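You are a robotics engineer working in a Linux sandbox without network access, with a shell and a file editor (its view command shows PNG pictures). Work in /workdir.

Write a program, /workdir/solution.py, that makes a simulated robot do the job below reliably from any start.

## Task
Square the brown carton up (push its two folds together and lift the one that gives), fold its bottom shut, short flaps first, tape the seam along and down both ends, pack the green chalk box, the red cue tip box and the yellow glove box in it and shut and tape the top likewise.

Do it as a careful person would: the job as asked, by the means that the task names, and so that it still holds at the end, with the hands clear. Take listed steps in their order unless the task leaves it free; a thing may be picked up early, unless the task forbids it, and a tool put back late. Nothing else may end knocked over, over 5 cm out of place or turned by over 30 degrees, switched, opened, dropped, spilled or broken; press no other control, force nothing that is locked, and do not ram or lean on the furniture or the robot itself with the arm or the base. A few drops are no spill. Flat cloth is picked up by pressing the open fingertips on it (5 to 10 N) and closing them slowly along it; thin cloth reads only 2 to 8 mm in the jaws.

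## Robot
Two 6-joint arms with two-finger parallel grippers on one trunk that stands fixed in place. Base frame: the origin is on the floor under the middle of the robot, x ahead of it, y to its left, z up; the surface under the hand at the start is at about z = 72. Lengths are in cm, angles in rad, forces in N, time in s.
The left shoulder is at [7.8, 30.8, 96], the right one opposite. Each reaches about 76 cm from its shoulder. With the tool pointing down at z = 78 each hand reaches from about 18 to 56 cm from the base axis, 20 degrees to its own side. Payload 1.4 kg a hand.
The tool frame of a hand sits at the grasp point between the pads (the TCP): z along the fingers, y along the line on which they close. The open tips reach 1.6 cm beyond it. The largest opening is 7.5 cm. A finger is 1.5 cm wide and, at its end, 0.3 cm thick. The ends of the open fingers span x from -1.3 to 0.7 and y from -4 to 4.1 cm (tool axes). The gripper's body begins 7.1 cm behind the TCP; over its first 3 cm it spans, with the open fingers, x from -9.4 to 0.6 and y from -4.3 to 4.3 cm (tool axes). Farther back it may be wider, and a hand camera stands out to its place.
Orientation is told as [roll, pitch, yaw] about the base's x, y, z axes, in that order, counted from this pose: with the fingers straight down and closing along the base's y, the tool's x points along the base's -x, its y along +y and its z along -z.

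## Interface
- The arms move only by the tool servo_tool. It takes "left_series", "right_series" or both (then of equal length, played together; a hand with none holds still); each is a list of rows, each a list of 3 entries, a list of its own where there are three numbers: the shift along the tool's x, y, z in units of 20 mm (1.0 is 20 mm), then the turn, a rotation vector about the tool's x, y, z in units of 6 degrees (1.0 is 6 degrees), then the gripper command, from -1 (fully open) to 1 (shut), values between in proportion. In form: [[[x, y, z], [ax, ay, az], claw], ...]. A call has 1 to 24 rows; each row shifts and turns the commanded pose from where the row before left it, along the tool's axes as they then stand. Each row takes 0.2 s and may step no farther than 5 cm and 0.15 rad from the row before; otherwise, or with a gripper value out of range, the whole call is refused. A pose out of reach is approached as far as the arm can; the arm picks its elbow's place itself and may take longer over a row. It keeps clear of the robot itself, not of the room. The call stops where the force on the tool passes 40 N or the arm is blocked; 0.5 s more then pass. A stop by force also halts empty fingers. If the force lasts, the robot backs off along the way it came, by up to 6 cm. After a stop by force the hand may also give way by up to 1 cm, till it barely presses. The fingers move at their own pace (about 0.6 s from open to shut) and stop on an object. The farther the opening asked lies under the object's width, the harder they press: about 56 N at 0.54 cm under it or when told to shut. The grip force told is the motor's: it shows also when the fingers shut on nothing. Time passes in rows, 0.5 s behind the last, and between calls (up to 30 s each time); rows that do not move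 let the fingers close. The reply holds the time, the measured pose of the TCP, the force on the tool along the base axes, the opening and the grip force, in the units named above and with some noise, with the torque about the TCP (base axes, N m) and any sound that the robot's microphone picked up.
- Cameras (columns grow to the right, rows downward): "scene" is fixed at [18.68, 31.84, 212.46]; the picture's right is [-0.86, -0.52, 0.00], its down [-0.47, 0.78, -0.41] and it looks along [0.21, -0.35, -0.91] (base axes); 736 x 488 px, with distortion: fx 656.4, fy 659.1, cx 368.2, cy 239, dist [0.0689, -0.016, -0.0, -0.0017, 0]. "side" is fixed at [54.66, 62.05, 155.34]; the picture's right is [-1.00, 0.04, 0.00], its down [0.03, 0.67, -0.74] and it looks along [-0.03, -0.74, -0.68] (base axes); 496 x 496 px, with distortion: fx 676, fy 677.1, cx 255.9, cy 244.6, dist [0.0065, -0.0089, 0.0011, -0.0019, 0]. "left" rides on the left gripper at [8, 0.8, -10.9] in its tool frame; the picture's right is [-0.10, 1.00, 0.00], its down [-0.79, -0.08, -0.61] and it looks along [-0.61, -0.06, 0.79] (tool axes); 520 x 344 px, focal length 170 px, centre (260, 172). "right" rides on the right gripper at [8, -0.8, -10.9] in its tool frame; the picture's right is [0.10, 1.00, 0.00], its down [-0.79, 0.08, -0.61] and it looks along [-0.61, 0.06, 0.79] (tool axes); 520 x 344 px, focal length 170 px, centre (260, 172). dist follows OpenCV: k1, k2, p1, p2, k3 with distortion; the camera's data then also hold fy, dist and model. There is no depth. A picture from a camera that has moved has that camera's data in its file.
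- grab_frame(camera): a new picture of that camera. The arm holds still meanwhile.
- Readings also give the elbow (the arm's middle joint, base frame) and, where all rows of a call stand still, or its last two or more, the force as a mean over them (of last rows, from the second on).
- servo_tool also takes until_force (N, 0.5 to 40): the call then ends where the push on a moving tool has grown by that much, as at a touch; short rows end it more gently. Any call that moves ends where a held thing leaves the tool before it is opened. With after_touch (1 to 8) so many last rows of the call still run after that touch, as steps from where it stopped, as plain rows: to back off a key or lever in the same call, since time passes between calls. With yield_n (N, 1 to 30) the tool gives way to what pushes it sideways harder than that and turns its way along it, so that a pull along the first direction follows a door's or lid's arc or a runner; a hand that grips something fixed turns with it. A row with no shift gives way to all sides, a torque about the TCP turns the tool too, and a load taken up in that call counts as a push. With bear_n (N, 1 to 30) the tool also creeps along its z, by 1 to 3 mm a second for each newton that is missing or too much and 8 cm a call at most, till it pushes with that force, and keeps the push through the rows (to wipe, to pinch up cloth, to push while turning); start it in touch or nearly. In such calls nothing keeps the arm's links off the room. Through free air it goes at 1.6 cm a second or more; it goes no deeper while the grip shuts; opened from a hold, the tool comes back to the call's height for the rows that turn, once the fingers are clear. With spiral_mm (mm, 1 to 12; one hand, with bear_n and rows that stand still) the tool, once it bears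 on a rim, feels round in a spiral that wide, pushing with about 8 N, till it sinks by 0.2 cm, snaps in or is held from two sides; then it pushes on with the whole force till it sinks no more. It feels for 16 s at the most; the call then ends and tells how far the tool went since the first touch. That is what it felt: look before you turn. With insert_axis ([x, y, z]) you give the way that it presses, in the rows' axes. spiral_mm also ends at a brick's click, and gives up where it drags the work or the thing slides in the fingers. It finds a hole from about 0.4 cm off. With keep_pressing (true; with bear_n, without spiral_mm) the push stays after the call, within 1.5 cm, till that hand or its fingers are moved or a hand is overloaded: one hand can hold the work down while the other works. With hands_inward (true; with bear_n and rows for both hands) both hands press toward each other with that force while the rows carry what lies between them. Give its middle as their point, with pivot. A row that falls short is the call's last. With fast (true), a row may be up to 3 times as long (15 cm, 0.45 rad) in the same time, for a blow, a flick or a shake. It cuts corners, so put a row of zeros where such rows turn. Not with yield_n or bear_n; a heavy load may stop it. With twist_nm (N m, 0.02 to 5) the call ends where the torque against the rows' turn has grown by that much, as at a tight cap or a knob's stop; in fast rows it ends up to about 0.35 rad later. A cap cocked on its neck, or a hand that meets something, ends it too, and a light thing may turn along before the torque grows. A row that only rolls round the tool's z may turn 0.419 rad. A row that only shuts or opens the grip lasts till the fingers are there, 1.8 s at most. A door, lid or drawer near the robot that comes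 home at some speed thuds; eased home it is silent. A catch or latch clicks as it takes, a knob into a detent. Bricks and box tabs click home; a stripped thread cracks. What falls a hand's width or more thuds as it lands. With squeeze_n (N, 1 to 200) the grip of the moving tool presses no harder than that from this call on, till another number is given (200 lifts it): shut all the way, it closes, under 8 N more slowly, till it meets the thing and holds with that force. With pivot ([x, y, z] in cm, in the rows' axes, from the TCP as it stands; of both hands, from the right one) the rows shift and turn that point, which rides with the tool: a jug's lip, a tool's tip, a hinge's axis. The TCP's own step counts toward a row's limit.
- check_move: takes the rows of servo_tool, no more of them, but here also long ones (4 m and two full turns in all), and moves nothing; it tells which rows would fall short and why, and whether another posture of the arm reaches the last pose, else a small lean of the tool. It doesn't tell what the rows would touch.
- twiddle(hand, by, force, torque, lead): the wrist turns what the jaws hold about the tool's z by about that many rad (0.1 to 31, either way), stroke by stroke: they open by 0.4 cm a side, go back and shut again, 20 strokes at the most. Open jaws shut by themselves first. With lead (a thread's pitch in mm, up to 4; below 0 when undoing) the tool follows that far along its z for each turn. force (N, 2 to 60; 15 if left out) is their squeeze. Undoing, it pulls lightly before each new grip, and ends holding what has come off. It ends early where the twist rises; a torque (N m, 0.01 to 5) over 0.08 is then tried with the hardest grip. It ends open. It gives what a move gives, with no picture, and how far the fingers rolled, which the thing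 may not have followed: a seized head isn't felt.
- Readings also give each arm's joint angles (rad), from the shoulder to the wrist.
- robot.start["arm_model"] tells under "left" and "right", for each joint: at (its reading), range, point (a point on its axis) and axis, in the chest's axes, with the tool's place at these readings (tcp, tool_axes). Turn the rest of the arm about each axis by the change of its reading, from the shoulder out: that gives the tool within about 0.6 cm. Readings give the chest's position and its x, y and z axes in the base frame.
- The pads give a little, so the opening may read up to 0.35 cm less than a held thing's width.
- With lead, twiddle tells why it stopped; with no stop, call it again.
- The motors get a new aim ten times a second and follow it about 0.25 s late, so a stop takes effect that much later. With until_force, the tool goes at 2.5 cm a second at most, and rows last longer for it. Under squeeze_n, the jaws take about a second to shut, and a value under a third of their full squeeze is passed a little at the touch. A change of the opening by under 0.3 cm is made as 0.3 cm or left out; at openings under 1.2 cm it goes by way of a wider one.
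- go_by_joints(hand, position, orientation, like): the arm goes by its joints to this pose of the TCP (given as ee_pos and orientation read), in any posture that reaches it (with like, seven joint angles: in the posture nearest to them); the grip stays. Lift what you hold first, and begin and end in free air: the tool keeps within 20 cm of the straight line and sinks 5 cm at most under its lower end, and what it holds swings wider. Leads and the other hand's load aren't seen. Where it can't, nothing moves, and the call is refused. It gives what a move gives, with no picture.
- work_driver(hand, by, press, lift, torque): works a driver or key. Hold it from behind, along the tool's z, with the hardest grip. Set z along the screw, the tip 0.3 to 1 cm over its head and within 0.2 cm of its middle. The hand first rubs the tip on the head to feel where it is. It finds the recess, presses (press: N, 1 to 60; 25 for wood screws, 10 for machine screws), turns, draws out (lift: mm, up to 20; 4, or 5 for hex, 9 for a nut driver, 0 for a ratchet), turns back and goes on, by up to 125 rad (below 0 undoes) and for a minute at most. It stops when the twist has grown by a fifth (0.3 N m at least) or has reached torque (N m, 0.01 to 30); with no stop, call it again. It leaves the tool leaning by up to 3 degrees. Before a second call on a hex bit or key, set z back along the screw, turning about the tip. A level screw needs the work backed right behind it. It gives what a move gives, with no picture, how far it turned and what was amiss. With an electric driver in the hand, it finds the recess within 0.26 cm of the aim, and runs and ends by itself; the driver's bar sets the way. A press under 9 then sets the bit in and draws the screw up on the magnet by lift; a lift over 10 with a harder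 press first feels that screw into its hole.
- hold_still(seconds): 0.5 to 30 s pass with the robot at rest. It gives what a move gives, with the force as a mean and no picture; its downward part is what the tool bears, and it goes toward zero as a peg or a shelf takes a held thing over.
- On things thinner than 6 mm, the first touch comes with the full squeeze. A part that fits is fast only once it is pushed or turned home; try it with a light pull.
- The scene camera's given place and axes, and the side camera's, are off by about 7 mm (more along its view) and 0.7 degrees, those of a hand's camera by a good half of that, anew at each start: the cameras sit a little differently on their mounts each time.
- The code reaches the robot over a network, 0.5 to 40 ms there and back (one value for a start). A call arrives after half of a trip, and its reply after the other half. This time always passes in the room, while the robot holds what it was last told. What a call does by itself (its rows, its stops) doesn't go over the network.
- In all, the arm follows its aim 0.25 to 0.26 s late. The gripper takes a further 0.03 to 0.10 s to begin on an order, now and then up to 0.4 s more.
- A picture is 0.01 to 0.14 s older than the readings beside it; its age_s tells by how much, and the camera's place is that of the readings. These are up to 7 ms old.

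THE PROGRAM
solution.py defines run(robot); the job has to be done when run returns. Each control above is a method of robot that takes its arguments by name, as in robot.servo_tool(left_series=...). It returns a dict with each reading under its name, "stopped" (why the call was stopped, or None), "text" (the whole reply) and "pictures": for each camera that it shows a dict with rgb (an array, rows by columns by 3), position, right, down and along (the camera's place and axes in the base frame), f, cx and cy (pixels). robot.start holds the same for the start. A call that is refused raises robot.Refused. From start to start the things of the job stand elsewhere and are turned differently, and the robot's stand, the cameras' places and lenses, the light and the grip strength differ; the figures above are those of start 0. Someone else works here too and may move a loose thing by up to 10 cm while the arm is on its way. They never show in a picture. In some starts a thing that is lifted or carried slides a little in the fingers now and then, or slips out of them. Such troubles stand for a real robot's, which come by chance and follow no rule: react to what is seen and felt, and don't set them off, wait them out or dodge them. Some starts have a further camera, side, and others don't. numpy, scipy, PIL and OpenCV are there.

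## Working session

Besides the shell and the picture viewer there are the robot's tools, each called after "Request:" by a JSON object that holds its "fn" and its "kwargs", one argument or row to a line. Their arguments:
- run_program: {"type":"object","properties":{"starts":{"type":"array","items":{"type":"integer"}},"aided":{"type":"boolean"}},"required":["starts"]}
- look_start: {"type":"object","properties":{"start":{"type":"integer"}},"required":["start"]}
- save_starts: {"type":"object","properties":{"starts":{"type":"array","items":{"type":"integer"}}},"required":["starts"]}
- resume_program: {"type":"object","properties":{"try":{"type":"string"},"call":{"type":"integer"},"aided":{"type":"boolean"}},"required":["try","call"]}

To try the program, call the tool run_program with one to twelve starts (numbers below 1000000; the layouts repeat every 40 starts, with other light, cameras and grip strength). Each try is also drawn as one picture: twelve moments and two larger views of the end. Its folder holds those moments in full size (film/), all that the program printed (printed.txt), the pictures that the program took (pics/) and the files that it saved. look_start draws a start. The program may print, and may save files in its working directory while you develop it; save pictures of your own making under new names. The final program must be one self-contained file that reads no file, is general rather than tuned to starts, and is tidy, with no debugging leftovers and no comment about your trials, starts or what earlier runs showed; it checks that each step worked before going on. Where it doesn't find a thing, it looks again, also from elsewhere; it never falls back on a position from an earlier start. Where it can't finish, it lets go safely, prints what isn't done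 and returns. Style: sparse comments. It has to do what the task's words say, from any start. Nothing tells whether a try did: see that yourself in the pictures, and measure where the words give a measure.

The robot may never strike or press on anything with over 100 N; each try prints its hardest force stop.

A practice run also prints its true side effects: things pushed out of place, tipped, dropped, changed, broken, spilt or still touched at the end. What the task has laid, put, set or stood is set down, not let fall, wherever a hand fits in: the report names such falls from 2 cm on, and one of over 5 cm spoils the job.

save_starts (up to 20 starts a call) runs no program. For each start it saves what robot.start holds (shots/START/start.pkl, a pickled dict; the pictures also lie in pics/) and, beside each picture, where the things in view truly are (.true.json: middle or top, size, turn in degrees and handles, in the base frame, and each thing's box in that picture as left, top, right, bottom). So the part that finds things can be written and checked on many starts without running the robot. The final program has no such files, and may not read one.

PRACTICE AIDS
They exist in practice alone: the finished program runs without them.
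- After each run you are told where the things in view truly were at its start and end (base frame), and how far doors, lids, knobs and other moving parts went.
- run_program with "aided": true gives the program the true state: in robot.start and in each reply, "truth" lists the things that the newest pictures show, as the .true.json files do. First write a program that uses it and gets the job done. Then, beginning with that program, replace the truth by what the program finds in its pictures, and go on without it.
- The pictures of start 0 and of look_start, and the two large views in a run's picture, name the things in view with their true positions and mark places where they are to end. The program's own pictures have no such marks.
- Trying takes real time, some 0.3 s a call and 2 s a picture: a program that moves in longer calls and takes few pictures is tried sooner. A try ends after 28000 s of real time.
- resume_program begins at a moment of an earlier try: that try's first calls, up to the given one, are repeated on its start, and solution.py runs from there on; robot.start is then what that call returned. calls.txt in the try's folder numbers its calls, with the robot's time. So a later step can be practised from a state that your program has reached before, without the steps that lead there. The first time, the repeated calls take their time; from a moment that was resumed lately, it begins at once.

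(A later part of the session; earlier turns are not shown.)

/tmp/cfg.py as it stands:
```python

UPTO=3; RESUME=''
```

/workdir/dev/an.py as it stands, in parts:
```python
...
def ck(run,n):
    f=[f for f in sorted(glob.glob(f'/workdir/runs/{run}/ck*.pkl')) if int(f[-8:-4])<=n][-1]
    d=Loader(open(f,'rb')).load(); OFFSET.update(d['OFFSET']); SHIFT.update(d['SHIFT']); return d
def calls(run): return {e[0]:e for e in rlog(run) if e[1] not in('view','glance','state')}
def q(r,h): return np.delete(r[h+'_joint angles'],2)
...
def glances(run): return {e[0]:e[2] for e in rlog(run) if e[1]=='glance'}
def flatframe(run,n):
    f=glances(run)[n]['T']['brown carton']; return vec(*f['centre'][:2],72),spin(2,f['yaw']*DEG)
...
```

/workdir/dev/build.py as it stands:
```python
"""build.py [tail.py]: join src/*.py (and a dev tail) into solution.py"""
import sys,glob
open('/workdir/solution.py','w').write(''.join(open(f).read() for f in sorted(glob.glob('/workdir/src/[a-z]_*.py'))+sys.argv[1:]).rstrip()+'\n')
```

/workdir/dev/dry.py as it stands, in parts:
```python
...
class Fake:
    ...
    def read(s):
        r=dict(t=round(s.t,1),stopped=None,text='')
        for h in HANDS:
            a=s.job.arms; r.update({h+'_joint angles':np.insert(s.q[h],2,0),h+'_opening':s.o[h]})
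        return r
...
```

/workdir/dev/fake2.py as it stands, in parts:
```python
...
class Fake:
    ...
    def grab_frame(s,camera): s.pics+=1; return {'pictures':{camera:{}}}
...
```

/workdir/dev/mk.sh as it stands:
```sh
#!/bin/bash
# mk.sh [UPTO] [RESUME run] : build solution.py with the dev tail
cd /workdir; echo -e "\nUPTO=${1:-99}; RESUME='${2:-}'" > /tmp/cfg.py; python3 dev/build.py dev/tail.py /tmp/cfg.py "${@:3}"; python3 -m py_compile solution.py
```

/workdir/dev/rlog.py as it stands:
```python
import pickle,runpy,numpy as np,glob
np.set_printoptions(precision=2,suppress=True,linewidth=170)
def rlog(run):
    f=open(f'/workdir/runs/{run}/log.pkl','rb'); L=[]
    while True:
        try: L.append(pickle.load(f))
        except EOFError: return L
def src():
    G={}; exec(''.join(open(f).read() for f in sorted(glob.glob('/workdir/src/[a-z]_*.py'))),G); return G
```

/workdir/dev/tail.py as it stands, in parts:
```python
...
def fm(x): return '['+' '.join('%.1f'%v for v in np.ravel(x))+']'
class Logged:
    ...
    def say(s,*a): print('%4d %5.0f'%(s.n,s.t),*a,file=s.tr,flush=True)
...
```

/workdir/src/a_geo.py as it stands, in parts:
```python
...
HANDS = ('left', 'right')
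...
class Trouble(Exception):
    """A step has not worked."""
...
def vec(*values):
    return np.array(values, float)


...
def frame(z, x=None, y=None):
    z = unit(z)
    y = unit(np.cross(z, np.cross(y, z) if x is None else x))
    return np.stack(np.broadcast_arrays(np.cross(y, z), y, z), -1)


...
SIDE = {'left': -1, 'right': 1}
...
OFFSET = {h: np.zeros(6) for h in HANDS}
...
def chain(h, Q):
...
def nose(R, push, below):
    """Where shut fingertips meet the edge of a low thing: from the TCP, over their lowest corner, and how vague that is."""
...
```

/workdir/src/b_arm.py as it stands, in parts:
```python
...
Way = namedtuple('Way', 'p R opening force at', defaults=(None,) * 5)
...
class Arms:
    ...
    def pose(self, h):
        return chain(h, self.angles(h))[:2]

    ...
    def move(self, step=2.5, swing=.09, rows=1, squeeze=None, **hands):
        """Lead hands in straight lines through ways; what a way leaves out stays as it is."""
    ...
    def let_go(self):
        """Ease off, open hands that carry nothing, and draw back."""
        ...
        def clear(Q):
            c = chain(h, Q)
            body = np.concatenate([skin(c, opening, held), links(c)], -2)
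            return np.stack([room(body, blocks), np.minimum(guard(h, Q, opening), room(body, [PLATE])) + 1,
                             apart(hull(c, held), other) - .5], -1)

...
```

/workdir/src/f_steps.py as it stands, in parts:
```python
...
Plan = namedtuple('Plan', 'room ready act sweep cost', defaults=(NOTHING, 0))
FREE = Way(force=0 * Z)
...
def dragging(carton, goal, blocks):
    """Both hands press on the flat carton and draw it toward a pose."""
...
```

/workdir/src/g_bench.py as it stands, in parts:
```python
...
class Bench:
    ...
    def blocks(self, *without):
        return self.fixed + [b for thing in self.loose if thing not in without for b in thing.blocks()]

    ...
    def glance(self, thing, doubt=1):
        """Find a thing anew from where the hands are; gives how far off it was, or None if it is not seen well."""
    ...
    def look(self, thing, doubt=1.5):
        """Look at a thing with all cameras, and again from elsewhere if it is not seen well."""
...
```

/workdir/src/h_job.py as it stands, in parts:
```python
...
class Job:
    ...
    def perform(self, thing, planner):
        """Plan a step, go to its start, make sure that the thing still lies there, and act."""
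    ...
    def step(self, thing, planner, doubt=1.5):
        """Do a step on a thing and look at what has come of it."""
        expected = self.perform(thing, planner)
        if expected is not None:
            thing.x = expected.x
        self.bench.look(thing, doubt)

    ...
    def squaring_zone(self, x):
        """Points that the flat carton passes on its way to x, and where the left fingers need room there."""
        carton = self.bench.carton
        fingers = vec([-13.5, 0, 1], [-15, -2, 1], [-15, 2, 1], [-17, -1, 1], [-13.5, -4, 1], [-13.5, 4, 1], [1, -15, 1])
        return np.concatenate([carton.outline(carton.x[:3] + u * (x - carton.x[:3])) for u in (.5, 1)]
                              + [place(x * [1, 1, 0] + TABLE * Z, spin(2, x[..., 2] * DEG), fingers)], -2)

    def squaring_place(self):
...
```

```bash
cd /workdir; cat >> dev/an.py <<'E'
def acts(run,name):
    out=[]
    for l in open(f'/workdir/runs/{run}/trace.txt'):
        if ' ACT '+name in l: out.append([int(l.split()[0])])
        elif out and len(out[-1])==1 and (' done ' in l or 'TROUBLE' in l): out[-1]+=[int(l.split()[0]),l.strip()[11:50]]
    return out
E
cat > /tmp/t.py <<'E'
from an import *
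import sys
run=sys.argv[1]; C=calls(run); G=glances(run)
for k,(a,b,why) in enumerate(acts(run,'squaring')):
    if str(k) not in sys.argv[2]: continue
    ck(run,a); g=max(n for n in G if n<=a); o,A=flatframe(run,g); e=A[:,0]; print('--',a,b,why,'est',(G[g]['d']['x'][:2]-o[:2])@A[:2,:2])
    for n in range(a+2,b+1):
        r=C[n][3]; s=''
        if 'left_joint angles' not in r: continue
        for h in HANDS:
            c=chain(h,q(r,h)+OFFSET[h]); ld,ov,vg=nose(c.R,-SIDE[h]*e,.8 if h=='left' else 1.3); p=(c.P+ld-o)@A
            s+=' %s(%5.1f %4.1f %4.1f) h%.1f v%.1f F%3.0f%3.0f'%(h[0],*p,ov,vg,vec(*r[h+'_force'])@e,r[h+'_force'][2])
        print(n,s)
    print('  z',*[chain(h,q(r,h)+OFFSET[h]).R[:,2]@A for h in HANDS])
E
dev/py /tmp/t.py 076_start3 01; dev/py /tmp/t.py 076_start9 01; dev/py /tmp/t.py 076_start13 0
```

```text
-- 73 83 ROUBLE the folds do not give @ act:1114 est [ 0.46 -0.46]
75  l(-12.4 -0.6  0.3) h0.4 v0.1 F  3  7 r( 28.1  0.0  1.4) h0.7 v0.3 F -3 13
76  l(-12.4 -0.6  0.3) h0.4 v0.1 F -0  8 r( 28.1  0.0  1.4) h0.7 v0.3 F -3 13
77  l(-12.4  0.0  0.4) h0.4 v0.1 F -7  0 r( 27.5 -0.1  2.1) h0.7 v0.3 F  3 -1
78  l(-12.1  0.2  0.5) h0.4 v0.1 F -8  1 r( 26.6 -0.5  1.8) h0.7 v0.3 F  3  3
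79  l(-10.2  0.3  0.4) h0.4 v0.1 F -7  3 r( 25.8 -0.2  1.7) h0.6 v0.3 F  8  4
80  l( -9.8  0.2  0.3) h0.4 v0.1 F-15  3 r( 25.6 -0.3  1.7) h0.6 v0.3 F 14  2
81  l( -9.3  0.2  0.3) h0.4 v0.1 F-18  2 r( 25.1 -0.1  5.0) h0.6 v0.3 F 17 -2
82  l(-10.3  0.3  0.4) h0.4 v0.1 F -6  2 r( 23.4  0.1  9.2) h0.6 v0.3 F  8 -2
83  l(-10.6  0.3  0.3) h0.4 v0.1 F -0  2 r( 26.5 -0.8  2.2) h0.6 v0.3 F -2  2
  z [ 0.32  0.63 -0.71] [-0.17 -0.35 -0.92]
-- 129 138 TROUBLE the folds do not give @ act:111 est [ 0.4  -0.35]
131  l(-12.2 -0.7  0.3) h0.4 v0.1 F  6  8 r( 28.1 -0.1  1.0) h0.3 v0.1 F  0 18
132  l(-12.3  0.0  0.5) h0.4 v0.1 F -8 -2 r( 27.2 -0.5  1.4) h0.3 v0.1 F  2 -2
133  l(-12.0  0.1  0.4) h0.4 v0.1 F -7 -2 r( 26.2 -0.5  1.4) h0.3 v0.1 F  2 -1
134  l(-11.3  0.1  0.4) h0.4 v0.1 F-10  1 r( 25.2 -0.7  1.6) h0.3 v0.2 F  6  0
135  l(-10.9  0.1  0.4) h0.4 v0.1 F-18  2 r( 24.9 -0.6  1.6) h0.3 v0.2 F 14  2
136  l( -9.9  0.2  0.4) h0.4 v0.1 F-24  1 r( 24.6 -0.6  5.0) h0.2 v0.2 F 17  0
137  l(-10.9  0.1  0.3) h0.4 v0.1 F -7  0 r( 23.4  0.5  8.4) h0.2 v0.2 F 10 -0
138  l(-11.2  0.2  0.4) h0.4 v0.1 F -4  2 r( 26.3 -0.5  1.8) h0.3 v0.1 F  0  2
  z [ 0.29  0.65 -0.7 ] [-0.14 -0.64 -0.76]
-- 71 80 ROUBLE the folds do not give @ act:1114 est [-0.04 -0.39]
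73  l(-12.9 -1.1  0.1) h0.3 v0.1 F -1  8 r( 28.2 -0.6  0.6) h0.8 v0.3 F  2 14
74  l(-11.9 -0.5  0.4) h0.3 v0.1 F -1 -2 r( 28.0 -0.6  0.8) h0.8 v0.3 F  7  1
75  l(-11.0 -0.4  0.4) h0.3 v0.1 F -2 -1 r( 27.9 -0.6  0.8) h0.8 v0.3 F 10  8
76  l(-10.0 -0.6  0.2) h0.3 v0.1 F -7  0 r( 26.2 -0.6  0.9) h0.8 v0.3 F  8  2
77  l( -9.7 -0.6  0.4) h0.3 v0.1 F-13  1 r( 26.0 -0.7  1.0) h0.8 v0.3 F 12  4
78  l( -9.4 -0.8  0.3) h0.3 v0.1 F-20  2 r( 25.6 -1.8  3.9) h0.7 v0.2 F 17 -4
79  l(-10.2 -0.5  0.3) h0.3 v0.1 F -4  2 r( 24.9 -3.5  7.7) h0.9 v0.3 F 15 -4
80  l(-10.6 -0.5  0.2) h0.3 v0.1 F -0  3 r( 26.4 -0.8  1.0) h0.8 v0.3 F -2  4
  z [ 0.49  0.5  -0.71] [-0.15 -0.18 -0.97]
-- 95 104 TROUBLE the folds do not give @ act:111 est [ 0.08 -0.36]
97  l(-12.9 -0.8  0.2) h0.3 v0.1 F -0  8 r( 28.2 -0.5  0.6) h0.8 v0.3 F  3 14
98  l(-12.7 -0.8  0.3) h0.3 v0.1 F -5  0 r( 28.1 -0.5  0.8) h0.8 v0.3 F  6  2
99  l(-10.7 -0.3  0.4) h0.3 v0.1 F -2 -2 r( 28.0 -0.5  0.7) h0.8 v0.3 F 11 11
100  l( -9.2 -0.9  0.3) h0.3 v0.1 F -6  1 r( 27.1 -0.6  0.8) h0.8 v0.3 F 14  8
101  l( -8.9 -1.0  0.3) h0.3 v0.1 F-12  2 r( 26.9 -0.6  0.8) h0.8 v0.3 F 17  6
102  l( -8.5 -1.1  0.4) h0.3 v0.1 F-21  1 r( 26.5 -1.1  3.9) h0.8 v0.3 F 21 -3
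103  l(-10.1 -0.7  0.2) h0.3 v0.1 F -6  2 r( 25.1 -2.9  7.6) h0.9 v0.3 F 15 -5
104  l(-10.6 -0.6  0.3) h0.3 v0.1 F -0  1 r( 26.4 -0.9  0.8) h0.8 v0.3 F -1  2
  z [ 0.5   0.5  -0.71] [-0.15 -0.18 -0.97]
-- 87 96 ROUBLE the folds do not give @ act:1114 est [ 0.47 -0.53]
89  l(-12.5 -1.0 -0.0) h0.3 v0.1 F  0  8 r( 28.3 -0.4  0.6) h0.5 v0.2 F  2 13
90  l(-11.5 -0.4  0.2) h0.3 v0.1 F -2 -2 r( 27.6 -1.2  0.9) h0.5 v0.2 F  2 -3
91  l(-11.2 -0.4  0.1) h0.3 v0.1 F -5 -1 r( 26.6 -0.9  0.9) h0.5 v0.2 F  2 -2
92  l(-10.4 -0.5  0.1) h0.3 v0.1 F -9  2 r( 26.0 -0.9  1.0) h0.5 v0.2 F  8 -2
93  l(-10.2 -0.5  0.2) h0.3 v0.1 F-16  2 r( 25.9 -0.9  0.9) h0.5 v0.2 F 14 -0
94  l(-10.0 -0.6  0.2) h0.3 v0.1 F-21 -0 r( 25.5 -0.6  4.2) h0.5 v0.2 F 16 -3
95  l(-10.7 -0.3  0.1) h0.3 v0.1 F -7  2 r( 25.0 -0.4  7.5) h0.4 v0.2 F 13 -4
96  l(-10.9 -0.2  0.1) h0.3 v0.1 F -2  1 r( 26.2 -0.6  1.3) h0.5 v0.2 F -2  2
  z [ 0.52  0.48 -0.71] [-0.17 -0.49 -0.86]
```

```bash
cd /workdir; cat /tmp/dry/a.txt /tmp/dry/b.txt | cut -c1-520; ls runs/076_start9/ck* | head -4; sed -n 8,22p runs/076_start9/trace.txt | cut -c1-150; cat > /tmp/t.py <<'E'
from an import *
ck('076_start9',60); best={}
for e in rlog('076_start9'):
    if e[1]=='state':
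        for h,(aim,sent,drag,w,ang,_) in e[2].items():
            if norm(w[:3])>25: print(e[0],h,'tcp lead %.1f'%norm(chain(h,sent+OFFSET[h]).P-chain(h,ang).P),sent+OFFSET[h]-ang)
E
dev/py /tmp/t.py
```

```text
2 FAIL taping its bottom: right hand: no free way t327 pics63 cpu20 dragg:3.0 squar:2.2 overf:2.3 stand:0.7 short:1.2 long:2.9 long:2.6 nudgi:0.6 !right_hand:_no nudgi:0.6 takin:1.5 !right_hand:_no takin:1.5 !right_hand:_no takin:1.5 !right_hand:_no 
4 ok t857 pics153 cpu19 dragg:3.0 squar:2.9 overf:2.1 slidir:3.0 stand:0.9 shift:3.0 short:-0.2 long:3.0 long:2.7 nudgi:2.6 takin:2.5 tapin:-0.5 turni:3.0 shift:2.5 packig:1.9 packir:0.7 slidiy:2.3 packiy:0.5 shift:2.5 short:1.2 long:2.9 long:2.6 takin:2.5 tapin:-0.5 nudgi:3.0 
5 FAIL squaring the carton up: it does not get there t800 pics360 cpu37 .0 slidig:3.0 slidig:3.0 slidig:3.0 !it_does_not_ge slidig:3.0 slidig:3.0 slidig:3.0 slidig:3.0 slidig:3.0 slidig:3.0 slidig:3.0 !it_does_not_ge slidig:3.0 slidig:3.0 slidig:3.0 slidig:3.0 slidig:3.0 slidig:3.0 slidig:3.0 !it_does_not_ge slidig:3.0 slidig:3.0 slidig:3.0 slidig:3.0 slidig:3.0 slidig:3.0 slidig:3.0 !it_does_not_ge 
7 FAIL taping its bottom: the arms have no room for it t342 pics72 cpu9 slidir:2.8 dragg:3.0 squar:2.9 overf:2.7 stand:-0.5 shift:3.0 short:3.0 long:2.6 long:2.5 nudgi:0.3 takin:2.2 tapin:-1.8 !the_arms_have_ tapin:-1.8 !the_arms_have_ 
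14 FAIL taping its bottom: the arms have no room for it t323 pics72 cpu12 slidir:2.7 dragg:2.8 squar:1.1 overf:2.4 stand:-0.9 shift:2.8 short:3.0 long:2.6 long:2.5 nudgi:-4.0 !the_arms_have_ nudgi:-4.0 !the_arms_have_ nudgi:-4.0 !the_arms_have_ nudgi:-4.0 !the_arms_have_ nudgi:-4.0 !the_arms_have_ 
15 FAIL squaring the carton up: it does not get there t1082 pics360 cpu44 .0 slidig:2.8 slidig:3.0 slidig:2.8 !it_does_not_ge slidig:3.0 slidig:2.8 slidig:3.0 slidig:2.8 slidig:3.0 slidig:2.8 slidig:3.0 !it_does_not_ge slidig:2.8 slidig:3.0 slidig:2.8 slidig:3.0 slidig:2.8 slidig:3.0 slidig:2.8 !it_does_not_ge slidig:3.0 slidig:2.8 slidig:3.0 slidig:2.8 slidig:3.0 slidig:2.8 slidig:3.0 !it_does_not_ge 
18 FAIL folding its bottom shut: the arms have no room for it t215 pics51 cpu8 squar:1.8 overf:1.8 slidir:3.0 stand:1.2 shift:3.0 shift:3.0 shift:3.0 short:-2.2 !the_arms_have_ short:-2.2 !the_arms_have_ short:-2.2 !the_arms_have_ 
21 FAIL squaring the carton up: the arms have no room for it t107 pics36 cpu28 slidir:0.4 slidir:3.0 dragg:-10.4 !the_arms_have_ dragg:-10.4 !the_arms_have_ dragg:-10.4 !the_arms_have_ dragg:-10.4 !the_arms_have_ dragg:-10.4 !the_arms_have_ dragg:-10.4 !the_arms_have_ dragg:-10.4 !the_arms_have_ dragg:-10.4 !the_arms_have_ 
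22 FAIL squaring the carton up: the arms have no room for it t589 pics228 cpu29 .3 !the_arms_have_ slidig:-1.3 !the_arms_have_ slidig:-1.3 !the_arms_have_ slidig:-1.3 !the_arms_have_ !the_arms_have_ slidig:-1.3 !the_arms_have_ slidig:-1.3 !the_arms_have_ slidig:-1.3 !the_arms_have_ slidig:-1.3 !the_arms_have_ slidig:-1.3 !the_arms_have_ slidig:-1.3 !the_arms_have_ slidig:-1.3 !the_arms_have_ !the_arms_have_ {'sliding rguard': -1.5, 'sliding lguard': -2.6}
25 FAIL folding its bottom shut: the arms have no room for it t191 pics45 cpu6 dragg:3.0 squar:1.5 overf:1.5 slidir:3.0 stand:0.6 shift:3.0 short:-2.9 !the_arms_have_ short:-2.9 !the_arms_have_ short:-2.9 !the_arms_have_ 
runs/076_start9/ck0000.pkl
runs/076_start9/ck0052.pkl
runs/076_start9/ck0090.pkl
runs/076_start9/ck0114.pkl
  52    84 STEP 1 squaring the carton up
  52    84  plan dragging left right room3.0 cpu0.2
  57   114   see carton off0.3 [33.3 -9.4 -117.2 1.2] err [-0.6 -0.0 0.8 -0.8] tilt0 f0.98/1.1 cpu0.6
  57   114  ACT dragging
  61   123  done dragging
  66   129   see carton off0.3 [39.6 -11.3 -125.2 2.8] err [-0.4 0.3 -0.2 0.8] tilt0 f0.97/3.0 cpu0.4
  66   129  plan squaring left right room2.4 cpu0.0
  71   136   see carton off0.1 [39.7 -11.3 -125.3 1.5] err [-0.3 0.3 -0.3 -0.5] tilt0 f0.98/2.0 cpu0.5
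  71   136  ACT squaring
  80   154  TROUBLE the folds do not give @ act:1114 < act:2150 < perform:1765 < perform:2152 < step:1770 < act:1927
  90   169   see carton off0.4 [39.3 -11.4 -125.3 2.4] err [-0.4 0.2 -0.3 0.4] tilt0 f0.97/3.0 cpu0.4
  90   169  plan squaring left right room2.3 cpu0.0
  95   176   see carton off0.3 [39.4 -11.5 -124.9 1.2] err [-0.3 0.1 0.1 -0.8] tilt0 f0.97/1.9 cpu0.5
  95   176  ACT squaring
 104   195  TROUBLE the folds do not give @ act:1114 < act:2150 < perform:1765 < perform:2152 < step:1770 < act:1927
193 left tcp lead 1.5 [ 0.01  0.01  0.03  0.   -0.03  0.01]
193 right tcp lead 0.9 [ 0.01 -0.01 -0.01 -0.   -0.02  0.01]
```

```bash
cd /workdir; cat > /tmp/s.py <<'E'
from an import *
import sys
run=sys.argv[1]; C=calls(run); G=glances(run); S={e[0]:e[2] for e in rlog(run) if e[1]=='state'}
for k,(a,b,why) in enumerate(acts(run,'squaring')):
    if str(k) not in sys.argv[2]: continue
    ck(run,a); g=max(n for n in G if n<=a); o,A=flatframe(run,g); e=A[:,0]; print('--',a,b,why[:30])
    for n in range(a+int(sys.argv[3]),b):
        r=C[n][3]; s=''
        if 'left_joint angles' not in r: continue
        for h in HANDS:
            c=chain(h,q(r,h)+OFFSET[h]); ld,ov,vg=nose(c.R,-SIDE[h]*e,.8 if h=='left' else 1.3); p=(c.P+ld-o)@A
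            s+=' %s(%5.1f %4.1f %4.1f) h%.1f F%3.0f%3.0f'%(h[0],*p,ov,vec(*r[h+'_force'])@e,r[h+'_force'][2])
            if n in S and h in S[n]: s+=' lead%4.1f/%.2f'%(norm(chain(h,S[n][h][1]+OFFSET[h]).P-c.P),abs(S[n][h][1]-q(r,h)).max())
        print(n,s)
E
dev/py /tmp/s.py 076_start9 23 5;  dev/py /tmp/s.py 076_start13 234 7
```

```text
-- 147 156 TROUBLE the folds do not give 
152  l(-10.6 -0.4  0.4) h0.3 F -9  1 lead 4.4/0.07 r( 25.6 -1.0  1.0) h0.7 F  7 -5 lead 2.4/0.12
153  l(-10.3 -0.5  0.4) h0.3 F-15  0 lead 7.8/0.17 r( 25.5 -1.2  1.1) h0.8 F 12  0 lead 4.4/0.22
154  l( -9.7 -0.7  0.5) h0.3 F-22 -1 lead11.8/0.29 r( 25.3 -2.7  4.9) h0.8 F 19 -3 lead 6.9/0.33
155  l(-10.9  0.1  0.3) h0.3 F -7  1 lead 3.8/0.06 r( 24.3 -3.4  7.6) h0.8 F 15 -3 lead 5.2/0.17
-- 186 195 TROUBLE the folds do not give 
191  l(-10.5 -0.4  0.3) h0.3 F -5  0 lead 4.9/0.07 r( 25.3 -0.5  2.0) h0.9 F  3  2 lead 2.6/0.10
192  l( -2.7 -2.4  1.6) h0.4 F -0  2 lead 1.9/0.05 r( 21.6  0.9  2.7) h0.9 F  2  1 lead 1.0/0.03
193  l(  3.7 -4.9  3.2) h0.5 F -0  2 lead 1.5/0.03 r( 18.1  2.6  7.4) h0.9 F  1 -4 lead 0.9/0.02
194  l( -5.4 -2.3  1.0) h0.4 F  1  4 lead 2.1/0.10 r( 20.6 -0.2  9.5) h0.9 F  2 -4 lead 0.6/0.02
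-- 388 397 TROUBLE the folds do not give 
395  l( -9.6 -0.4  0.1) h0.3 F-24  0 lead12.1/0.29 r( 25.4 -1.2  4.3) h0.8 F 18 -2 lead 9.6/0.29
396  l(-10.7  0.1  0.0) h0.3 F -9  3 lead 4.0/0.07 r( 24.5 -0.5  8.1) h0.7 F 13 -2 lead 5.5/0.12
-- 428 437 TROUBLE the folds do not give 
435  l( -9.7 -0.5  0.1) h0.3 F-27  1 lead13.4/0.32 r( 25.3 -0.7  3.8) h0.8 F 20 -3 lead10.4/0.33
436  l(-10.7 -0.0  0.0) h0.3 F -8  1 lead 4.0/0.07 r( 24.6 -0.1  8.1) h0.6 F 13 -1 lead 5.6/0.12
-- 468 477 TROUBLE the folds do not give 
475  l( -9.9 -0.4  0.1) h0.3 F-22  1 lead11.6/0.27 r( 25.5 -0.7  3.9) h0.8 F 17 -3 lead 9.1/0.28
476  l(-10.6 -0.1  0.0) h0.3 F -6  2 lead 3.9/0.07 r( 24.7 -0.2  8.0) h0.6 F 13 -2 lead 5.8/0.13
```

```bash
cd /workdir; cat > /tmp/sq.py <<'E'

def trial(job,name,Lz,Lx,hl,Rz,Rx,hr,forces,lift=1.5):
    arms,bench,carton=job.arms,job.bench,job.bench.carton
    def planner():
        A=carton.axes; e,t,_=A.T
        R={'left':frame(A@vec(*Lz),x=A@vec(*Lx)),'right':frame(A@vec(*Rz),x=A@vec(*Rx))}
        N={'left':nose(R['left'],e,.8),'right':nose(R['right'],-e,1.3)}
        folds={h:carton.at+s*e+N[h][1]*Z-N[h][0] for h,s in (('left',-11),('right',26))}
        feet={h:folds[h]+2*SIDE[h]*e for h in HANDS}; hover={'left':hl,'right':hr}
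        def shear():
            L.grab_frame(camera='scene'); T=L.T; o=max((T[k] for k in T if k.endswith('wall')),key=lambda o:o['call']); return o['now'] if o['now']<90 else 180-o['now']
        err={}
        def tips(): return ' '.join(fm((arms.pose(h)[0]-folds[h]-err[h])@A+N[h][1]*Z) for h in HANDS)
        def act(arms):
            arms.move(step=1, **{h: Way(p + 1.6 * Z) for h, p in feet.items()})
            arms.move(step=.3, **{h: Way(p - .5 * Z, force=-2 * Z) for h, p in feet.items()})
            e0={h: (arms.pose(h)[0] - p) * Z for h, p in feet.items()}
            arms.move(rows=3, **{h: Way(p + e0[h]+.2*Z, force=0*Z) for h, p in feet.items()})
            err.update({h: (arms.pose(h)[0] - p) * Z for h, p in feet.items()}); e1=dict(err); err.update(e0)
            start={h:folds[h]+err[h]+hover[h]*Z for h in HANDS}
            arms.move(step=.4,**{h:[Way(feet[h]+err[h]+(hover[h]+.2)*Z),Way(start[h]+SIDE[h]*e)] for h in HANDS})
            a=tips()
            arms.move(step=.4,**{h:Way(start[h]) for h in HANDS})
            down=2*Z*(hl<.3)
            arms.move(left=Way(force=11*e-down), right=Way(force=-14*e))
            L.say('TRIAL',name,'h%.2f %.2f'%(N['left'][1],N['right'][1]),'err',fm([d[h][2] for d in (e0,e1) for h in HANDS]),a,'|',tips())
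            if (arms.pose('left')[0]-folds['left']-arms.pose('right')[0]+folds['right'])@e>3.5: raise Trouble('slip')
            arms.move(step=.5, right=Way(start['right'] + lift * Z)); res=[]
            try:
                for f in forces:
                    arms.move(left=Way(force=(f-3) * e - down), right=Way(force=-f * e+f*lift/37*-Z)); s=shear()
                    res.append('%d(%.0f,%.0f):%.1f'%(f,-vec(*arms.read['left_force'])@e,vec(*arms.read['right_force'])@e,s))
                    if s>4: break
            finally: L.say('TRIAL    ',*res,tips())
            arms.move(left=Way(force=8*e-down), right=Way(force=-10*e)); arms.move(step=.6,right=Way(start['right']+.3*Z))
            arms.move(left=FREE,right=FREE); arms.move(left=Way(feet['left'] + 3 * Z), right=Way(feet['right'] + 3 * Z))
        return Plan(1,{h:Way(feet[h]+4*Z,R[h],0) for h in HANDS},act)
    try:
        job.perform(carton,planner); bench.glance(carton)
    except Trouble as e: L.say('TRIAL trouble',e); arms.let_go(); bench.look(carton)
def experiment(self):
    bench=self.bench
    goal = bench.carton.x[:3]*0+[45,-6,-128]; self.clear(self.squaring_zone(goal))
    self.step(bench.carton, lambda: dragging(bench.carton, goal, bench.blocks(bench.carton)))
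    F=(18,21,24,27,30,33,36)
    L1=((.5,.5,-.71),(0,-.82,-.58)); L2=((.17,0,-1),(0,-1,0)); L3=((.7,0,-.7),(0,-1,0))
    R1=((-.3,0,-1),(0,-1,0)); R2=((-.15,-.5,-.85),(.36,-.83,.42)); R3=((-.6,0,-.8),(0,-1,0))
    for name,l,hl,r,hr in (('L1R1',L1,.1,R1,.7),('L1R2',L1,.1,R2,.2),('L3R1',L3,.1,R1,.7),('L2R1',L2,.1,R1,.7),('L1R3',L1,.1,R3,.5),('L1R1low',L1,.1,R1,.3)):
        if bench.carton.x[3]<9: trial(self,name,*l,hl,*r,hr,F)
Job.square=experiment
E
dev/mk.sh 2 076 /tmp/sq.py
```

```text
(no output)
```

Request:
{"fn": "resume_program", "kwargs": {
  "try": "076_start9",
  "call": 52,
  "aided": true
}}

```text
start 9: the program ran to its end; ended at 196 s after 97 calls; force stops 0; side effects: none; picture: runs/077_start9/film.png
truly, at the start (base frame, cm): brown carton middle [33.9, -9.4, 72.2], turned -118.0 degrees; green chalk box middle [40.8, 8.0, 73.4], turned -42.0 degrees; brown carton inside top [30.0, -7.3, 79.8], turned -118.0 degrees; red cue tip box middle [50.2, 14.4, 73.5], turned -81.0 degrees; yellow glove box middle [60.1, -1.4, 73.7], turned 89.0 degrees; brown carton back wall middle [27.0, -22.7, 73.1], turned to 178.0 degrees (shut 90.0, open 0.0); brown carton left wall middle [35.5, -6.3, 72.8], turned to 2.0 degrees (shut 90.0, open 0.0); brown carton back bottom flap middle [19.1, -18.6, 73.1], turned to 0.0 degrees (shut 90.0, open 0.0); brown carton back top flap middle [34.8, -26.8, 73.1], turned to 0.0 degrees (shut 90.0, open 0.0); brown carton left bottom flap middle [28.0, -2.4, 72.8], turned to 0.0 degrees (shut 90.0, open 0.0); brown carton front bottom flap middle [26.0, -5.3, 72.2], turned to 0.0 degrees (shut 90.0, open 0.0); brown carton front top flap middle [41.8, -13.5, 72.2], turned to 0.0 degrees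 (shut 90.0, open 0.0); brown carton left top flap middle [43.1, -10.2, 72.8], turned to 0.0 degrees (shut 90.0, open 0.0); carton leaflet middle [56.7, -34.4, 85.3], turned -142.0 degrees; red tape gun middle [16.6, -47.3, 74.9], turned -46.0 degrees
truly, at the end (base frame, cm): brown carton middle [33.9, -9.4, 72.2], turned -118.0 degrees; green chalk box middle [40.8, 8.0, 73.4], turned -42.0 degrees; brown carton inside top [30.0, -7.3, 79.8], turned -118.0 degrees; red cue tip box middle [47.7, 16.3, 73.5], turned -82.0 degrees; yellow glove box middle [60.1, -1.4, 73.7], turned 89.0 degrees; brown carton left bottom flap middle [28.0, -2.4, 72.8], turned to 0.0 degrees (shut 90.0, open 0.0); brown carton left wall middle [35.5, -6.3, 72.8], turned to 2.0 degrees (shut 90.0, open 0.0); brown carton front bottom flap middle [26.0, -5.3, 72.2], turned to 0.0 degrees (shut 90.0, open 0.0); brown carton left top flap middle [43.1, -10.2, 72.8], turned to 0.0 degrees (shut 90.0, open 0.0); brown carton front top flap middle [41.8, -13.5, 72.2], turned to 0.0 degrees (shut 90.0, open 0.0); brown carton back wall middle [27.0, -22.7, 73.1], turned to 178.0 degrees (shut 90.0, open 0.0); brown carton back bottom flap middle [19.1, -18.6, 73.1], turned to 0.0 degrees (shut 90.0, open 0.0); brown carton back top flap middle [34.8, -26.8, 73.1], turned to 0.0 degrees (shut 90.0, open 0.0); carton leaflet middle [56.7, -34.4, 85.3], turned -142.0 degrees
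truly, parts that move: brown carton back wall turns from 90 (shut) to 0 (open) degrees: 178 at the start, 178 to 178 on the way, 178 at the end; brown carton left wall turns from 90 (shut) to 0 (open) degrees: 2 at the start, 2 to 2 on the way, 2 at the end; brown carton back bottom flap turns from 90 (shut) to 0 (open) degrees: 0 at the start, 0 to 0 on the way, 0 at the end; brown carton back top flap turns from 90 (shut) to 0 (open) degrees: 0 at the start, 0 to 0 on the way, 0 at the end; brown carton left bottom flap turns from 90 (shut) to 0 (open) degrees: 0 at the start, 0 to 0 on the way, 0 at the end; brown carton front bottom flap turns from 90 (shut) to 0 (open) degrees: 0 at the start, 0 to 0 on the way, 0 at the end; brown carton front top flap turns from 90 (shut) to 0 (open) degrees: 0 at the start, 0 to 0 on the way, 0 at the end; brown carton left top flap turns from 90 (shut) to 0 (open) degrees: 0 at the start, 0 to 0 on the way, 0 at the end
STOPPED squaring the carton up : it does not get there t191
```

```bash
cd /workdir; grep -h "TRIAL\|CRASH" runs/077_start9/trace.txt | cut -c11-260
```

```text
(no output)
```

```bash
cd /workdir; cut -c1-150 runs/077_start9/trace.txt | head -30
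```

```text
  52    84 STEP 1 squaring the carton up
  52    84  plan sliding left room3.0 cpu0.0
  56    88   see red box off0.5 [49.8 15.0 97.9] err [-0.4 0.6 -1.1] z1.5 tilt0 f0.78/1.6 cpu0.3
  56    88  ACT sliding
  60    95  done sliding
  65   102   see red box off1.6 [46.9 16.9 100.5] err [-0.5 0.4 0.5] z1.5 tilt0 f0.78/2.6 cpu0.3
  65   102  plan sliding left room3.0 cpu0.0
  70   107   see red box off0.4 [46.9 17.1 98.2] err [-0.5 0.6 -1.8] z1.5 tilt0 f0.71/1.2 cpu0.3
  70   107  ACT sliding
  74   114  done sliding
  79   118   see red box off1.2 [44.5 19.5 100.6] err [-0.4 0.4 0.6] z1.5 tilt0 f0.81/2.7 cpu0.3
  79   118  plan sliding left room3.0 cpu0.0
  83   121   see red box off0.3 [44.5 19.8 99.4] err [-0.4 0.7 -0.6] z1.5 tilt0 f0.74/1.2 cpu0.3
  83   121  ACT sliding
  87   128  done sliding
  92   132   see red box off0.3 [43.9 17.3 100.4] err [-0.4 0.4 0.4] z1.5 tilt0 f0.80/2.6 cpu0.3
  92   132  plan sliding left room3.0 cpu0.0
  97   137   see red box off0.3 [43.7 17.4 99.1] err [-0.6 0.5 -0.9] z1.5 tilt0 f0.69/1.3 cpu0.3
  97   137  ACT sliding
 101   144  done sliding
 106   147   see red box off1.0 [45.6 19.5 101.9] err [-0.5 0.4 1.9] z1.5 tilt0 f0.80/2.7 cpu0.3
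 106   147  plan sliding left room3.0 cpu0.0
 110   150   see red box off0.3 [45.6 19.5 98.9] err [-0.5 0.4 -1.1] z1.5 tilt0 f0.76/1.3 cpu0.3
 110   150  ACT sliding
 114   157  done sliding
 119   160   see red box off1.3 [47.5 16.8 100.4] err [-0.4 0.4 1.4] z1.5 tilt0 f0.76/2.8 cpu0.3
 119   160  plan sliding left room3.0 cpu0.0
 124   165   see red box off0.2 [47.5 16.8 98.5] err [-0.4 0.4 -0.5] z1.5 tilt0 f0.77/1.7 cpu0.3
 124   165  ACT sliding
 128   172  done sliding
```

```bash
cd /workdir; ls runs/076_start13/ck* | xargs -n1 basename | tr '\n' ' '; grep -n "ACT\|TROUBLE" runs/076_start13/trace.txt | cut -c1-70 | head -12; python3 - <<'E'
s=open('/tmp/sq.py').read()
i=s.index("    goal = bench.carton.x[:3]*0"); j=s.index("    F=(18")
open('/tmp/sq.py','w').write(s[:i]+s[j:])
E
dev/mk.sh 2 076 /tmp/sq.py
```

```text
ck0000.pkl ck0052.pkl ck0066.pkl ck0106.pkl ck0143.pkl ck0156.pkl ck0169.pkl ck0182.pkl ck0196.pkl ck0210.pkl ck0224.pkl ck0246.pkl ck0259.pkl ck0272.pkl ck0285.pkl ck0300.pkl ck0313.pkl ck0328.pkl ck0350.pkl ck0407.pkl ck0447.pkl 11:  57   116  ACT dragging
16:  72   145  ACT dragging
21:  87   170  ACT squaring
22:  96   188  TROUBLE the folds do not give @ act:1114 < act:2150 < p
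26: 111   211  ACT dragging
32: 127   236  ACT squaring
33: 132   244  TROUBLE a fingertip has slipped over its fold @ act:110
37: 147   268  ACT sliding
42: 160   284  ACT sliding
47: 173   299  ACT sliding
52: 187   318  ACT sliding
57: 201   337  ACT sliding
```

Request:
{"fn": "resume_program", "kwargs": {
  "try": "076_start13",
  "call": 106,
  "aided": true
}}

```text
start 13: the program ran to its end; ended at 362 s after 127 calls; force stops 0; side effects: none; picture: runs/078_start13/film.png
truly, at the start (base frame, cm): brown carton middle [36.6, -1.5, 72.2], turned -145.0 degrees; green chalk box middle [44.5, 18.3, 73.4], turned 23.0 degrees; brown carton inside top [34.0, 2.2, 79.8], turned -145.0 degrees; red cue tip box middle [66.0, 6.2, 73.5], turned 132.0 degrees; yellow glove box middle [56.1, 4.8, 73.7], turned 129.0 degrees; brown carton back wall middle [24.3, -10.1, 73.1], turned to 178.0 degrees (shut 90.0, open 0.0); brown carton back top flap middle [29.3, -17.4, 73.1], turned to 0.0 degrees (shut 90.0, open 0.0); brown carton front top flap middle [41.6, -8.8, 72.2], turned to 0.0 degrees (shut 90.0, open 0.0); brown carton left wall middle [39.5, 0.5, 72.8], turned to 2.0 degrees (shut 90.0, open 0.0); brown carton left top flap middle [44.3, -6.5, 72.8], turned to 0.0 degrees (shut 90.0, open 0.0); brown carton back bottom flap middle [19.2, -2.8, 73.1], turned to 0.0 degrees (shut 90.0, open 0.0); brown carton front bottom flap middle [31.5, 5.8, 72.2], turned to 0.0 degrees (shut 90.0, open 0.0); brown carton right bottom flap middle [16.5, -5.1, 72.4], turned to -0.0 degrees (shut 90.0, open 0.0); brown carton left bottom flap middle [34.6, 7.5, 72.8], turned to 0.0 degrees (shut 90.0, open 0.0); red tape gun middle [10.9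, -32.0, 74.9], turned -23.0 degrees; carton leaflet middle [50.0, -39.2, 85.3], turned -136.0 degrees
truly, at the end (base frame, cm): brown carton middle [37.7, -4.1, 72.2], turned -121.0 degrees; green chalk box middle [44.5, 19.6, 73.4], turned 21.0 degrees; brown carton inside top [33.9, -1.8, 79.8], turned -121.0 degrees; red cue tip box middle [66.0, 6.2, 73.5], turned 132.0 degrees; yellow glove box middle [56.1, 4.8, 73.7], turned 129.0 degrees; red tape gun middle [10.9, -32.0, 74.9], turned -23.0 degrees; brown carton back wall middle [29.9, -16.9, 73.1], turned to 178.0 degrees (shut 90.0, open 0.0); brown carton back top flap middle [37.5, -21.5, 73.1], turned to 0.0 degrees (shut 90.0, open 0.0); brown carton left bottom flap middle [32.2, 3.3, 72.8], turned to 0.0 degrees (shut 90.0, open 0.0); brown carton right bottom flap middle [20.8, -15.5, 72.4], turned to -0.0 degrees (shut 90.0, open 0.0); brown carton back bottom flap middle [22.3, -12.3, 73.1], turned to 0.4 degrees (shut 90.0, open 0.0); brown carton front bottom flap middle [30.1, 0.5, 72.2], turned to 0.0 degrees (shut 90.0, open 0.0); carton leaflet middle [50.0, -39.2, 85.3], turned -136.0 degrees; brown carton left wall middle [39.5, -1.1, 72.8], turned to 2.0 degrees (shut 90.0, open 0.0); brown carton front top flap middle [45.3, -8.7, 72.2], turned to 0.1 degrees (shut 90.0, open 0.0); brown carton left top flap middle [46.8, -5.5, 72.8], turned to 0.0 degrees (shut 90.0, open 0.0)
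truly, parts that move: brown carton back wall turns from 90 (shut) to 0 (open) degrees: 178 at the start, 172.4 to 178 on the way, 178 at the end; brown carton back top flap turns from 90 (shut) to 0 (open) degrees: 0 at the start, 0 to 0 on the way, 0 at the end; brown carton front top flap turns from 90 (shut) to 0 (open) degrees: 0 at the start, 0 to 0.1 on the way, 0.1 at the end; brown carton left wall turns from 90 (shut) to 0 (open) degrees: 2 at the start, 2 to 7.6 on the way, 2 at the end; brown carton left top flap turns from 90 (shut) to 0 (open) degrees: 0 at the start, 0 to 0 on the way, 0 at the end; brown carton back bottom flap turns from 90 (shut) to 0 (open) degrees: 0 at the start, 0 to 0.9 on the way, 0.4 at the end; brown carton front bottom flap turns from 90 (shut) to 0 (open) degrees: 0 at the start, 0 to 0 on the way, 0 at the end; brown carton right bottom flap turns from 90 (shut) to 0 (open) degrees: -0 at the start, -0.5 to -0 on the way, -0 at the end
END t361
```

```bash
cd /workdir; grep -h "TRIAL\|CRASH" runs/078_start13/trace.txt | cut -c11-260
```

```text
 TRIAL trouble right hand out of reach, approached as far as the arm can: row 1 (row 1: the arm would meet the robot's body; short by 0.6 cm and 0.0 rad)
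 TRIAL L1R2 h0.31 0.84 err [-0.3 0.1 -0.2 0.3] [-1.4 -0.0 0.4] [1.3 -0.2 1.1] | [0.3 -0.1 0.4] [-0.7 0.2 1.1]
 TRIAL     18(17,14):2.0 21(19,17):2.0 24(20,21):2.0 27(24,21):2.0 30(27,24):2.0 33(28,28):7.5 [0.9 -0.3 0.5] [-1.2 0.4 2.6]
 TRIAL trouble the left hand cannot reach
 TRIAL trouble right hand out of reach, approached as far as the arm can: row 1 (row 1: the arm would meet the robot's body; short by 0.7 cm and 0.0 rad)
 TRIAL trouble right hand: right hand out of reach, approached as far as the arm can: row 1 (row 1: the arm would meet the robot's body; short by 1.4 cm and 0.07 rad)
 TRIAL trouble right hand out of reach, approached as far as the arm can: row 1 (row 1: the arm would meet the robot's body; short by 0.6 cm and 0.0 rad)
```

```bash
cd /workdir; ls runs/076_start3/ck* | xargs -n1 basename | head -5| tr '\n' ' '; grep "ACT\|see carton" runs/076_start3/trace.txt | cut -c1-90 | head -8; python3 - <<'E'
s=open('/tmp/sq.py').read()
s=s.replace("    F=(18,21,24,27,30,33,36)","""    F=(15,17,19,21,23,25,28,31,34)
    goal=self.squaring_place(); self.clear(self.squaring_zone(goal)); self.step(bench.carton, lambda: dragging(bench.carton, goal, bench.blocks(bench.carton)))""")
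s=s.replace("L3=((.7,0,-.7),(0,-1,0))","L3=((.5,.3,-.8),(.17,-1,0))").replace("L2=((.17,0,-1),(0,-1,0))","L2=((.2,.4,-1),(0,-1,0))")
s=s.replace("(('L1R1',L1,.1,R1,.7),('L1R2',L1,.1,R2,.2),('L3R1',L3,.1,R1,.7),('L2R1',L2,.1,R1,.7),('L1R3',L1,.1,R3,.5),('L1R1low',L1,.1,R1,.3))",
 "(('L1R2',L1,.1,R2,.2),('L1R1',L1,.1,R1,.7),('L3R1',L3,.1,R1,.7),('L2R1',L2,.1,R1,.7),('L1R1low',L1,.1,R1,.3),('L1R4',L1,.1,((.1,-.3,-1),(0,-1,0)),.3),('L1hiR1',L1,.35,R1,.7),('L1R3',L1,.1,R3,.5))")
open('/tmp/sq.py','w').write(s)
E
dev/mk.sh 2 076 /tmp/sq.py
```

```text
ck0000.pkl ck0052.pkl ck0095.pkl ck0149.pkl ck0187.pkl   57   114   see carton off0.1 [42.8 -15.3 -128.6 1.7] err [-0.4 -0.3 -0.6 -0.3] tilt0 f0.
  57   114  ACT dragging
  66   131   see carton off1.9 [43.4 -15.9 -141.2 1.6] err [-0.3 -0.2 -0.2 -0.4] tilt0 f0.
  73   142   see carton off0.6 [43.1 -15.6 -141.5 2.7] err [-0.6 0.1 -0.5 0.7] tilt0 f0.93
  73   142  ACT squaring
  95   178   see carton off2.9 [40.9 -17.5 -141.6 3.8] err [-0.4 -0.3 0.4 -0.3] tilt0 f0.9
  99   184  ACT sliding
 114   211   see carton off0.3 [40.8 -17.5 -142.1 3.8] err [-0.5 -0.3 -0.1 -0.3] tilt0 f0.xargs: basename: terminated by signal 13
```

Request:
{"fn": "resume_program", "kwargs": {
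  "try": "076_start3",
  "call": 52,
  "aided": true
}}

```text
start 3: the program ran to its end; ended at 215 s after 101 calls; force stops 0; side effects: none; picture: runs/079_start3/film.png
truly, at the start (base frame, cm): brown carton middle [43.2, -15.0, 72.2], turned -128.0 degrees; green chalk box middle [35.1, 9.1, 73.4], turned 68.0 degrees; brown carton inside top [39.7, -12.3, 79.8], turned -128.0 degrees; red cue tip box middle [50.9, 2.1, 73.5], turned 148.0 degrees; yellow glove box middle [65.2, -8.0, 73.7], turned 109.0 degrees; brown carton back wall middle [33.9, -26.8, 73.1], turned to 178.0 degrees (shut 90.0, open 0.0); brown carton back bottom flap middle [26.9, -21.3, 73.1], turned to 0.0 degrees (shut 90.0, open 0.0); brown carton left wall middle [45.4, -12.3, 72.8], turned to 2.0 degrees (shut 90.0, open 0.0); brown carton front bottom flap middle [36.2, -9.5, 72.2], turned to 0.0 degrees (shut 90.0, open 0.0); brown carton back top flap middle [40.8, -32.3, 73.1], turned to 0.0 degrees (shut 90.0, open 0.0); brown carton left bottom flap middle [38.7, -7.0, 72.8], turned to 0.0 degrees (shut 90.0, open 0.0); brown carton front top flap middle [50.2, -20.6, 72.2], turned to 0.0 degrees (shut 90.0, open 0.0); brown carton left top flap middle [52.0, -17.6, 72.8], turned to 0.0 degrees (shut 90.0, open 0.0); carton leaflet middle [55.9, -42.1, 85.3], turned -136.0 degrees; red tape gun middle [15.5, -43.2, 74.9], turned -37.0 degrees
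truly, at the end (base frame, cm): brown carton middle [43.7, -15.6, 72.2], turned -141.0 degrees; green chalk box middle [35.1, 9.1, 73.4], turned 68.0 degrees; brown carton inside top [40.8, -12.2, 79.8], turned -141.0 degrees; red cue tip box middle [50.9, 2.1, 73.5], turned 148.0 degrees; yellow glove box middle [65.2, -8.0, 73.7], turned 109.0 degrees; red tape gun middle [15.5, -43.2, 74.9], turned -37.0 degrees; brown carton back wall middle [32.0, -25.1, 73.1], turned to 178.0 degrees (shut 90.0, open 0.0); brown carton back top flap middle [37.7, -32.0, 73.1], turned to 0.0 degrees (shut 90.0, open 0.0); brown carton right bottom flap middle [24.0, -20.7, 72.4], turned to -0.0 degrees (shut 90.0, open 0.0); brown carton left bottom flap middle [41.0, -6.8, 72.8], turned to 0.0 degrees (shut 90.0, open 0.0); brown carton back bottom flap middle [26.4, -18.2, 73.1], turned to 0.0 degrees (shut 90.0, open 0.0); brown carton front bottom flap middle [38.0, -8.7, 72.2], turned to 0.0 degrees (shut 90.0, open 0.0); brown carton left wall middle [46.4, -13.4, 72.8], turned to 2.0 degrees (shut 90.0, open 0.0); carton leaflet middle [55.9, -42.1, 85.3], turned -136.0 degrees; brown carton front top flap middle [49.3, -22.5, 72.2], turned to 0.0 degrees (shut 90.0, open 0.0); brown carton left top flap middle [51.8, -20.0, 72.8], turned to 0.0 degrees (shut 90.0, open 0.0)
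truly, parts that move: brown carton back wall turns from 90 (shut) to 0 (open) degrees: 178 at the start, 178 to 178 on the way, 178 at the end; brown carton back bottom flap turns from 90 (shut) to 0 (open) degrees: 0 at the start, 0 to 0 on the way, 0 at the end; brown carton left wall turns from 90 (shut) to 0 (open) degrees: 2 at the start, 2 to 2 on the way, 2 at the end; brown carton front bottom flap turns from 90 (shut) to 0 (open) degrees: 0 at the start, 0 to 0 on the way, 0 at the end; brown carton back top flap turns from 90 (shut) to 0 (open) degrees: 0 at the start, 0 to 0 on the way, 0 at the end; brown carton left bottom flap turns from 90 (shut) to 0 (open) degrees: 0 at the start, 0 to 0 on the way, 0 at the end; brown carton front top flap turns from 90 (shut) to 0 (open) degrees: 0 at the start, 0 to 0 on the way, 0 at the end; brown carton left top flap turns from 90 (shut) to 0 (open) degrees: 0 at the start, 0 to 0 on the way, 0 at the end
END t215
```

```bash
cd /workdir; grep -h "TRIAL\|CRASH" runs/079_start3/trace.txt | cut -c17-220
```

```text
 trouble the left hand cannot reach
 trouble the left hand cannot reach
 trouble the left hand cannot reach
 trouble the left hand cannot reach
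 trouble the left hand cannot reach
 trouble the left hand cannot reach
 trouble the left hand cannot reach
 trouble right hand: right hand out of reach, approached as far as the arm can: row 1 (row 1: the arm would meet the robot's body; short by 1.6 cm and 0.07 rad)
```

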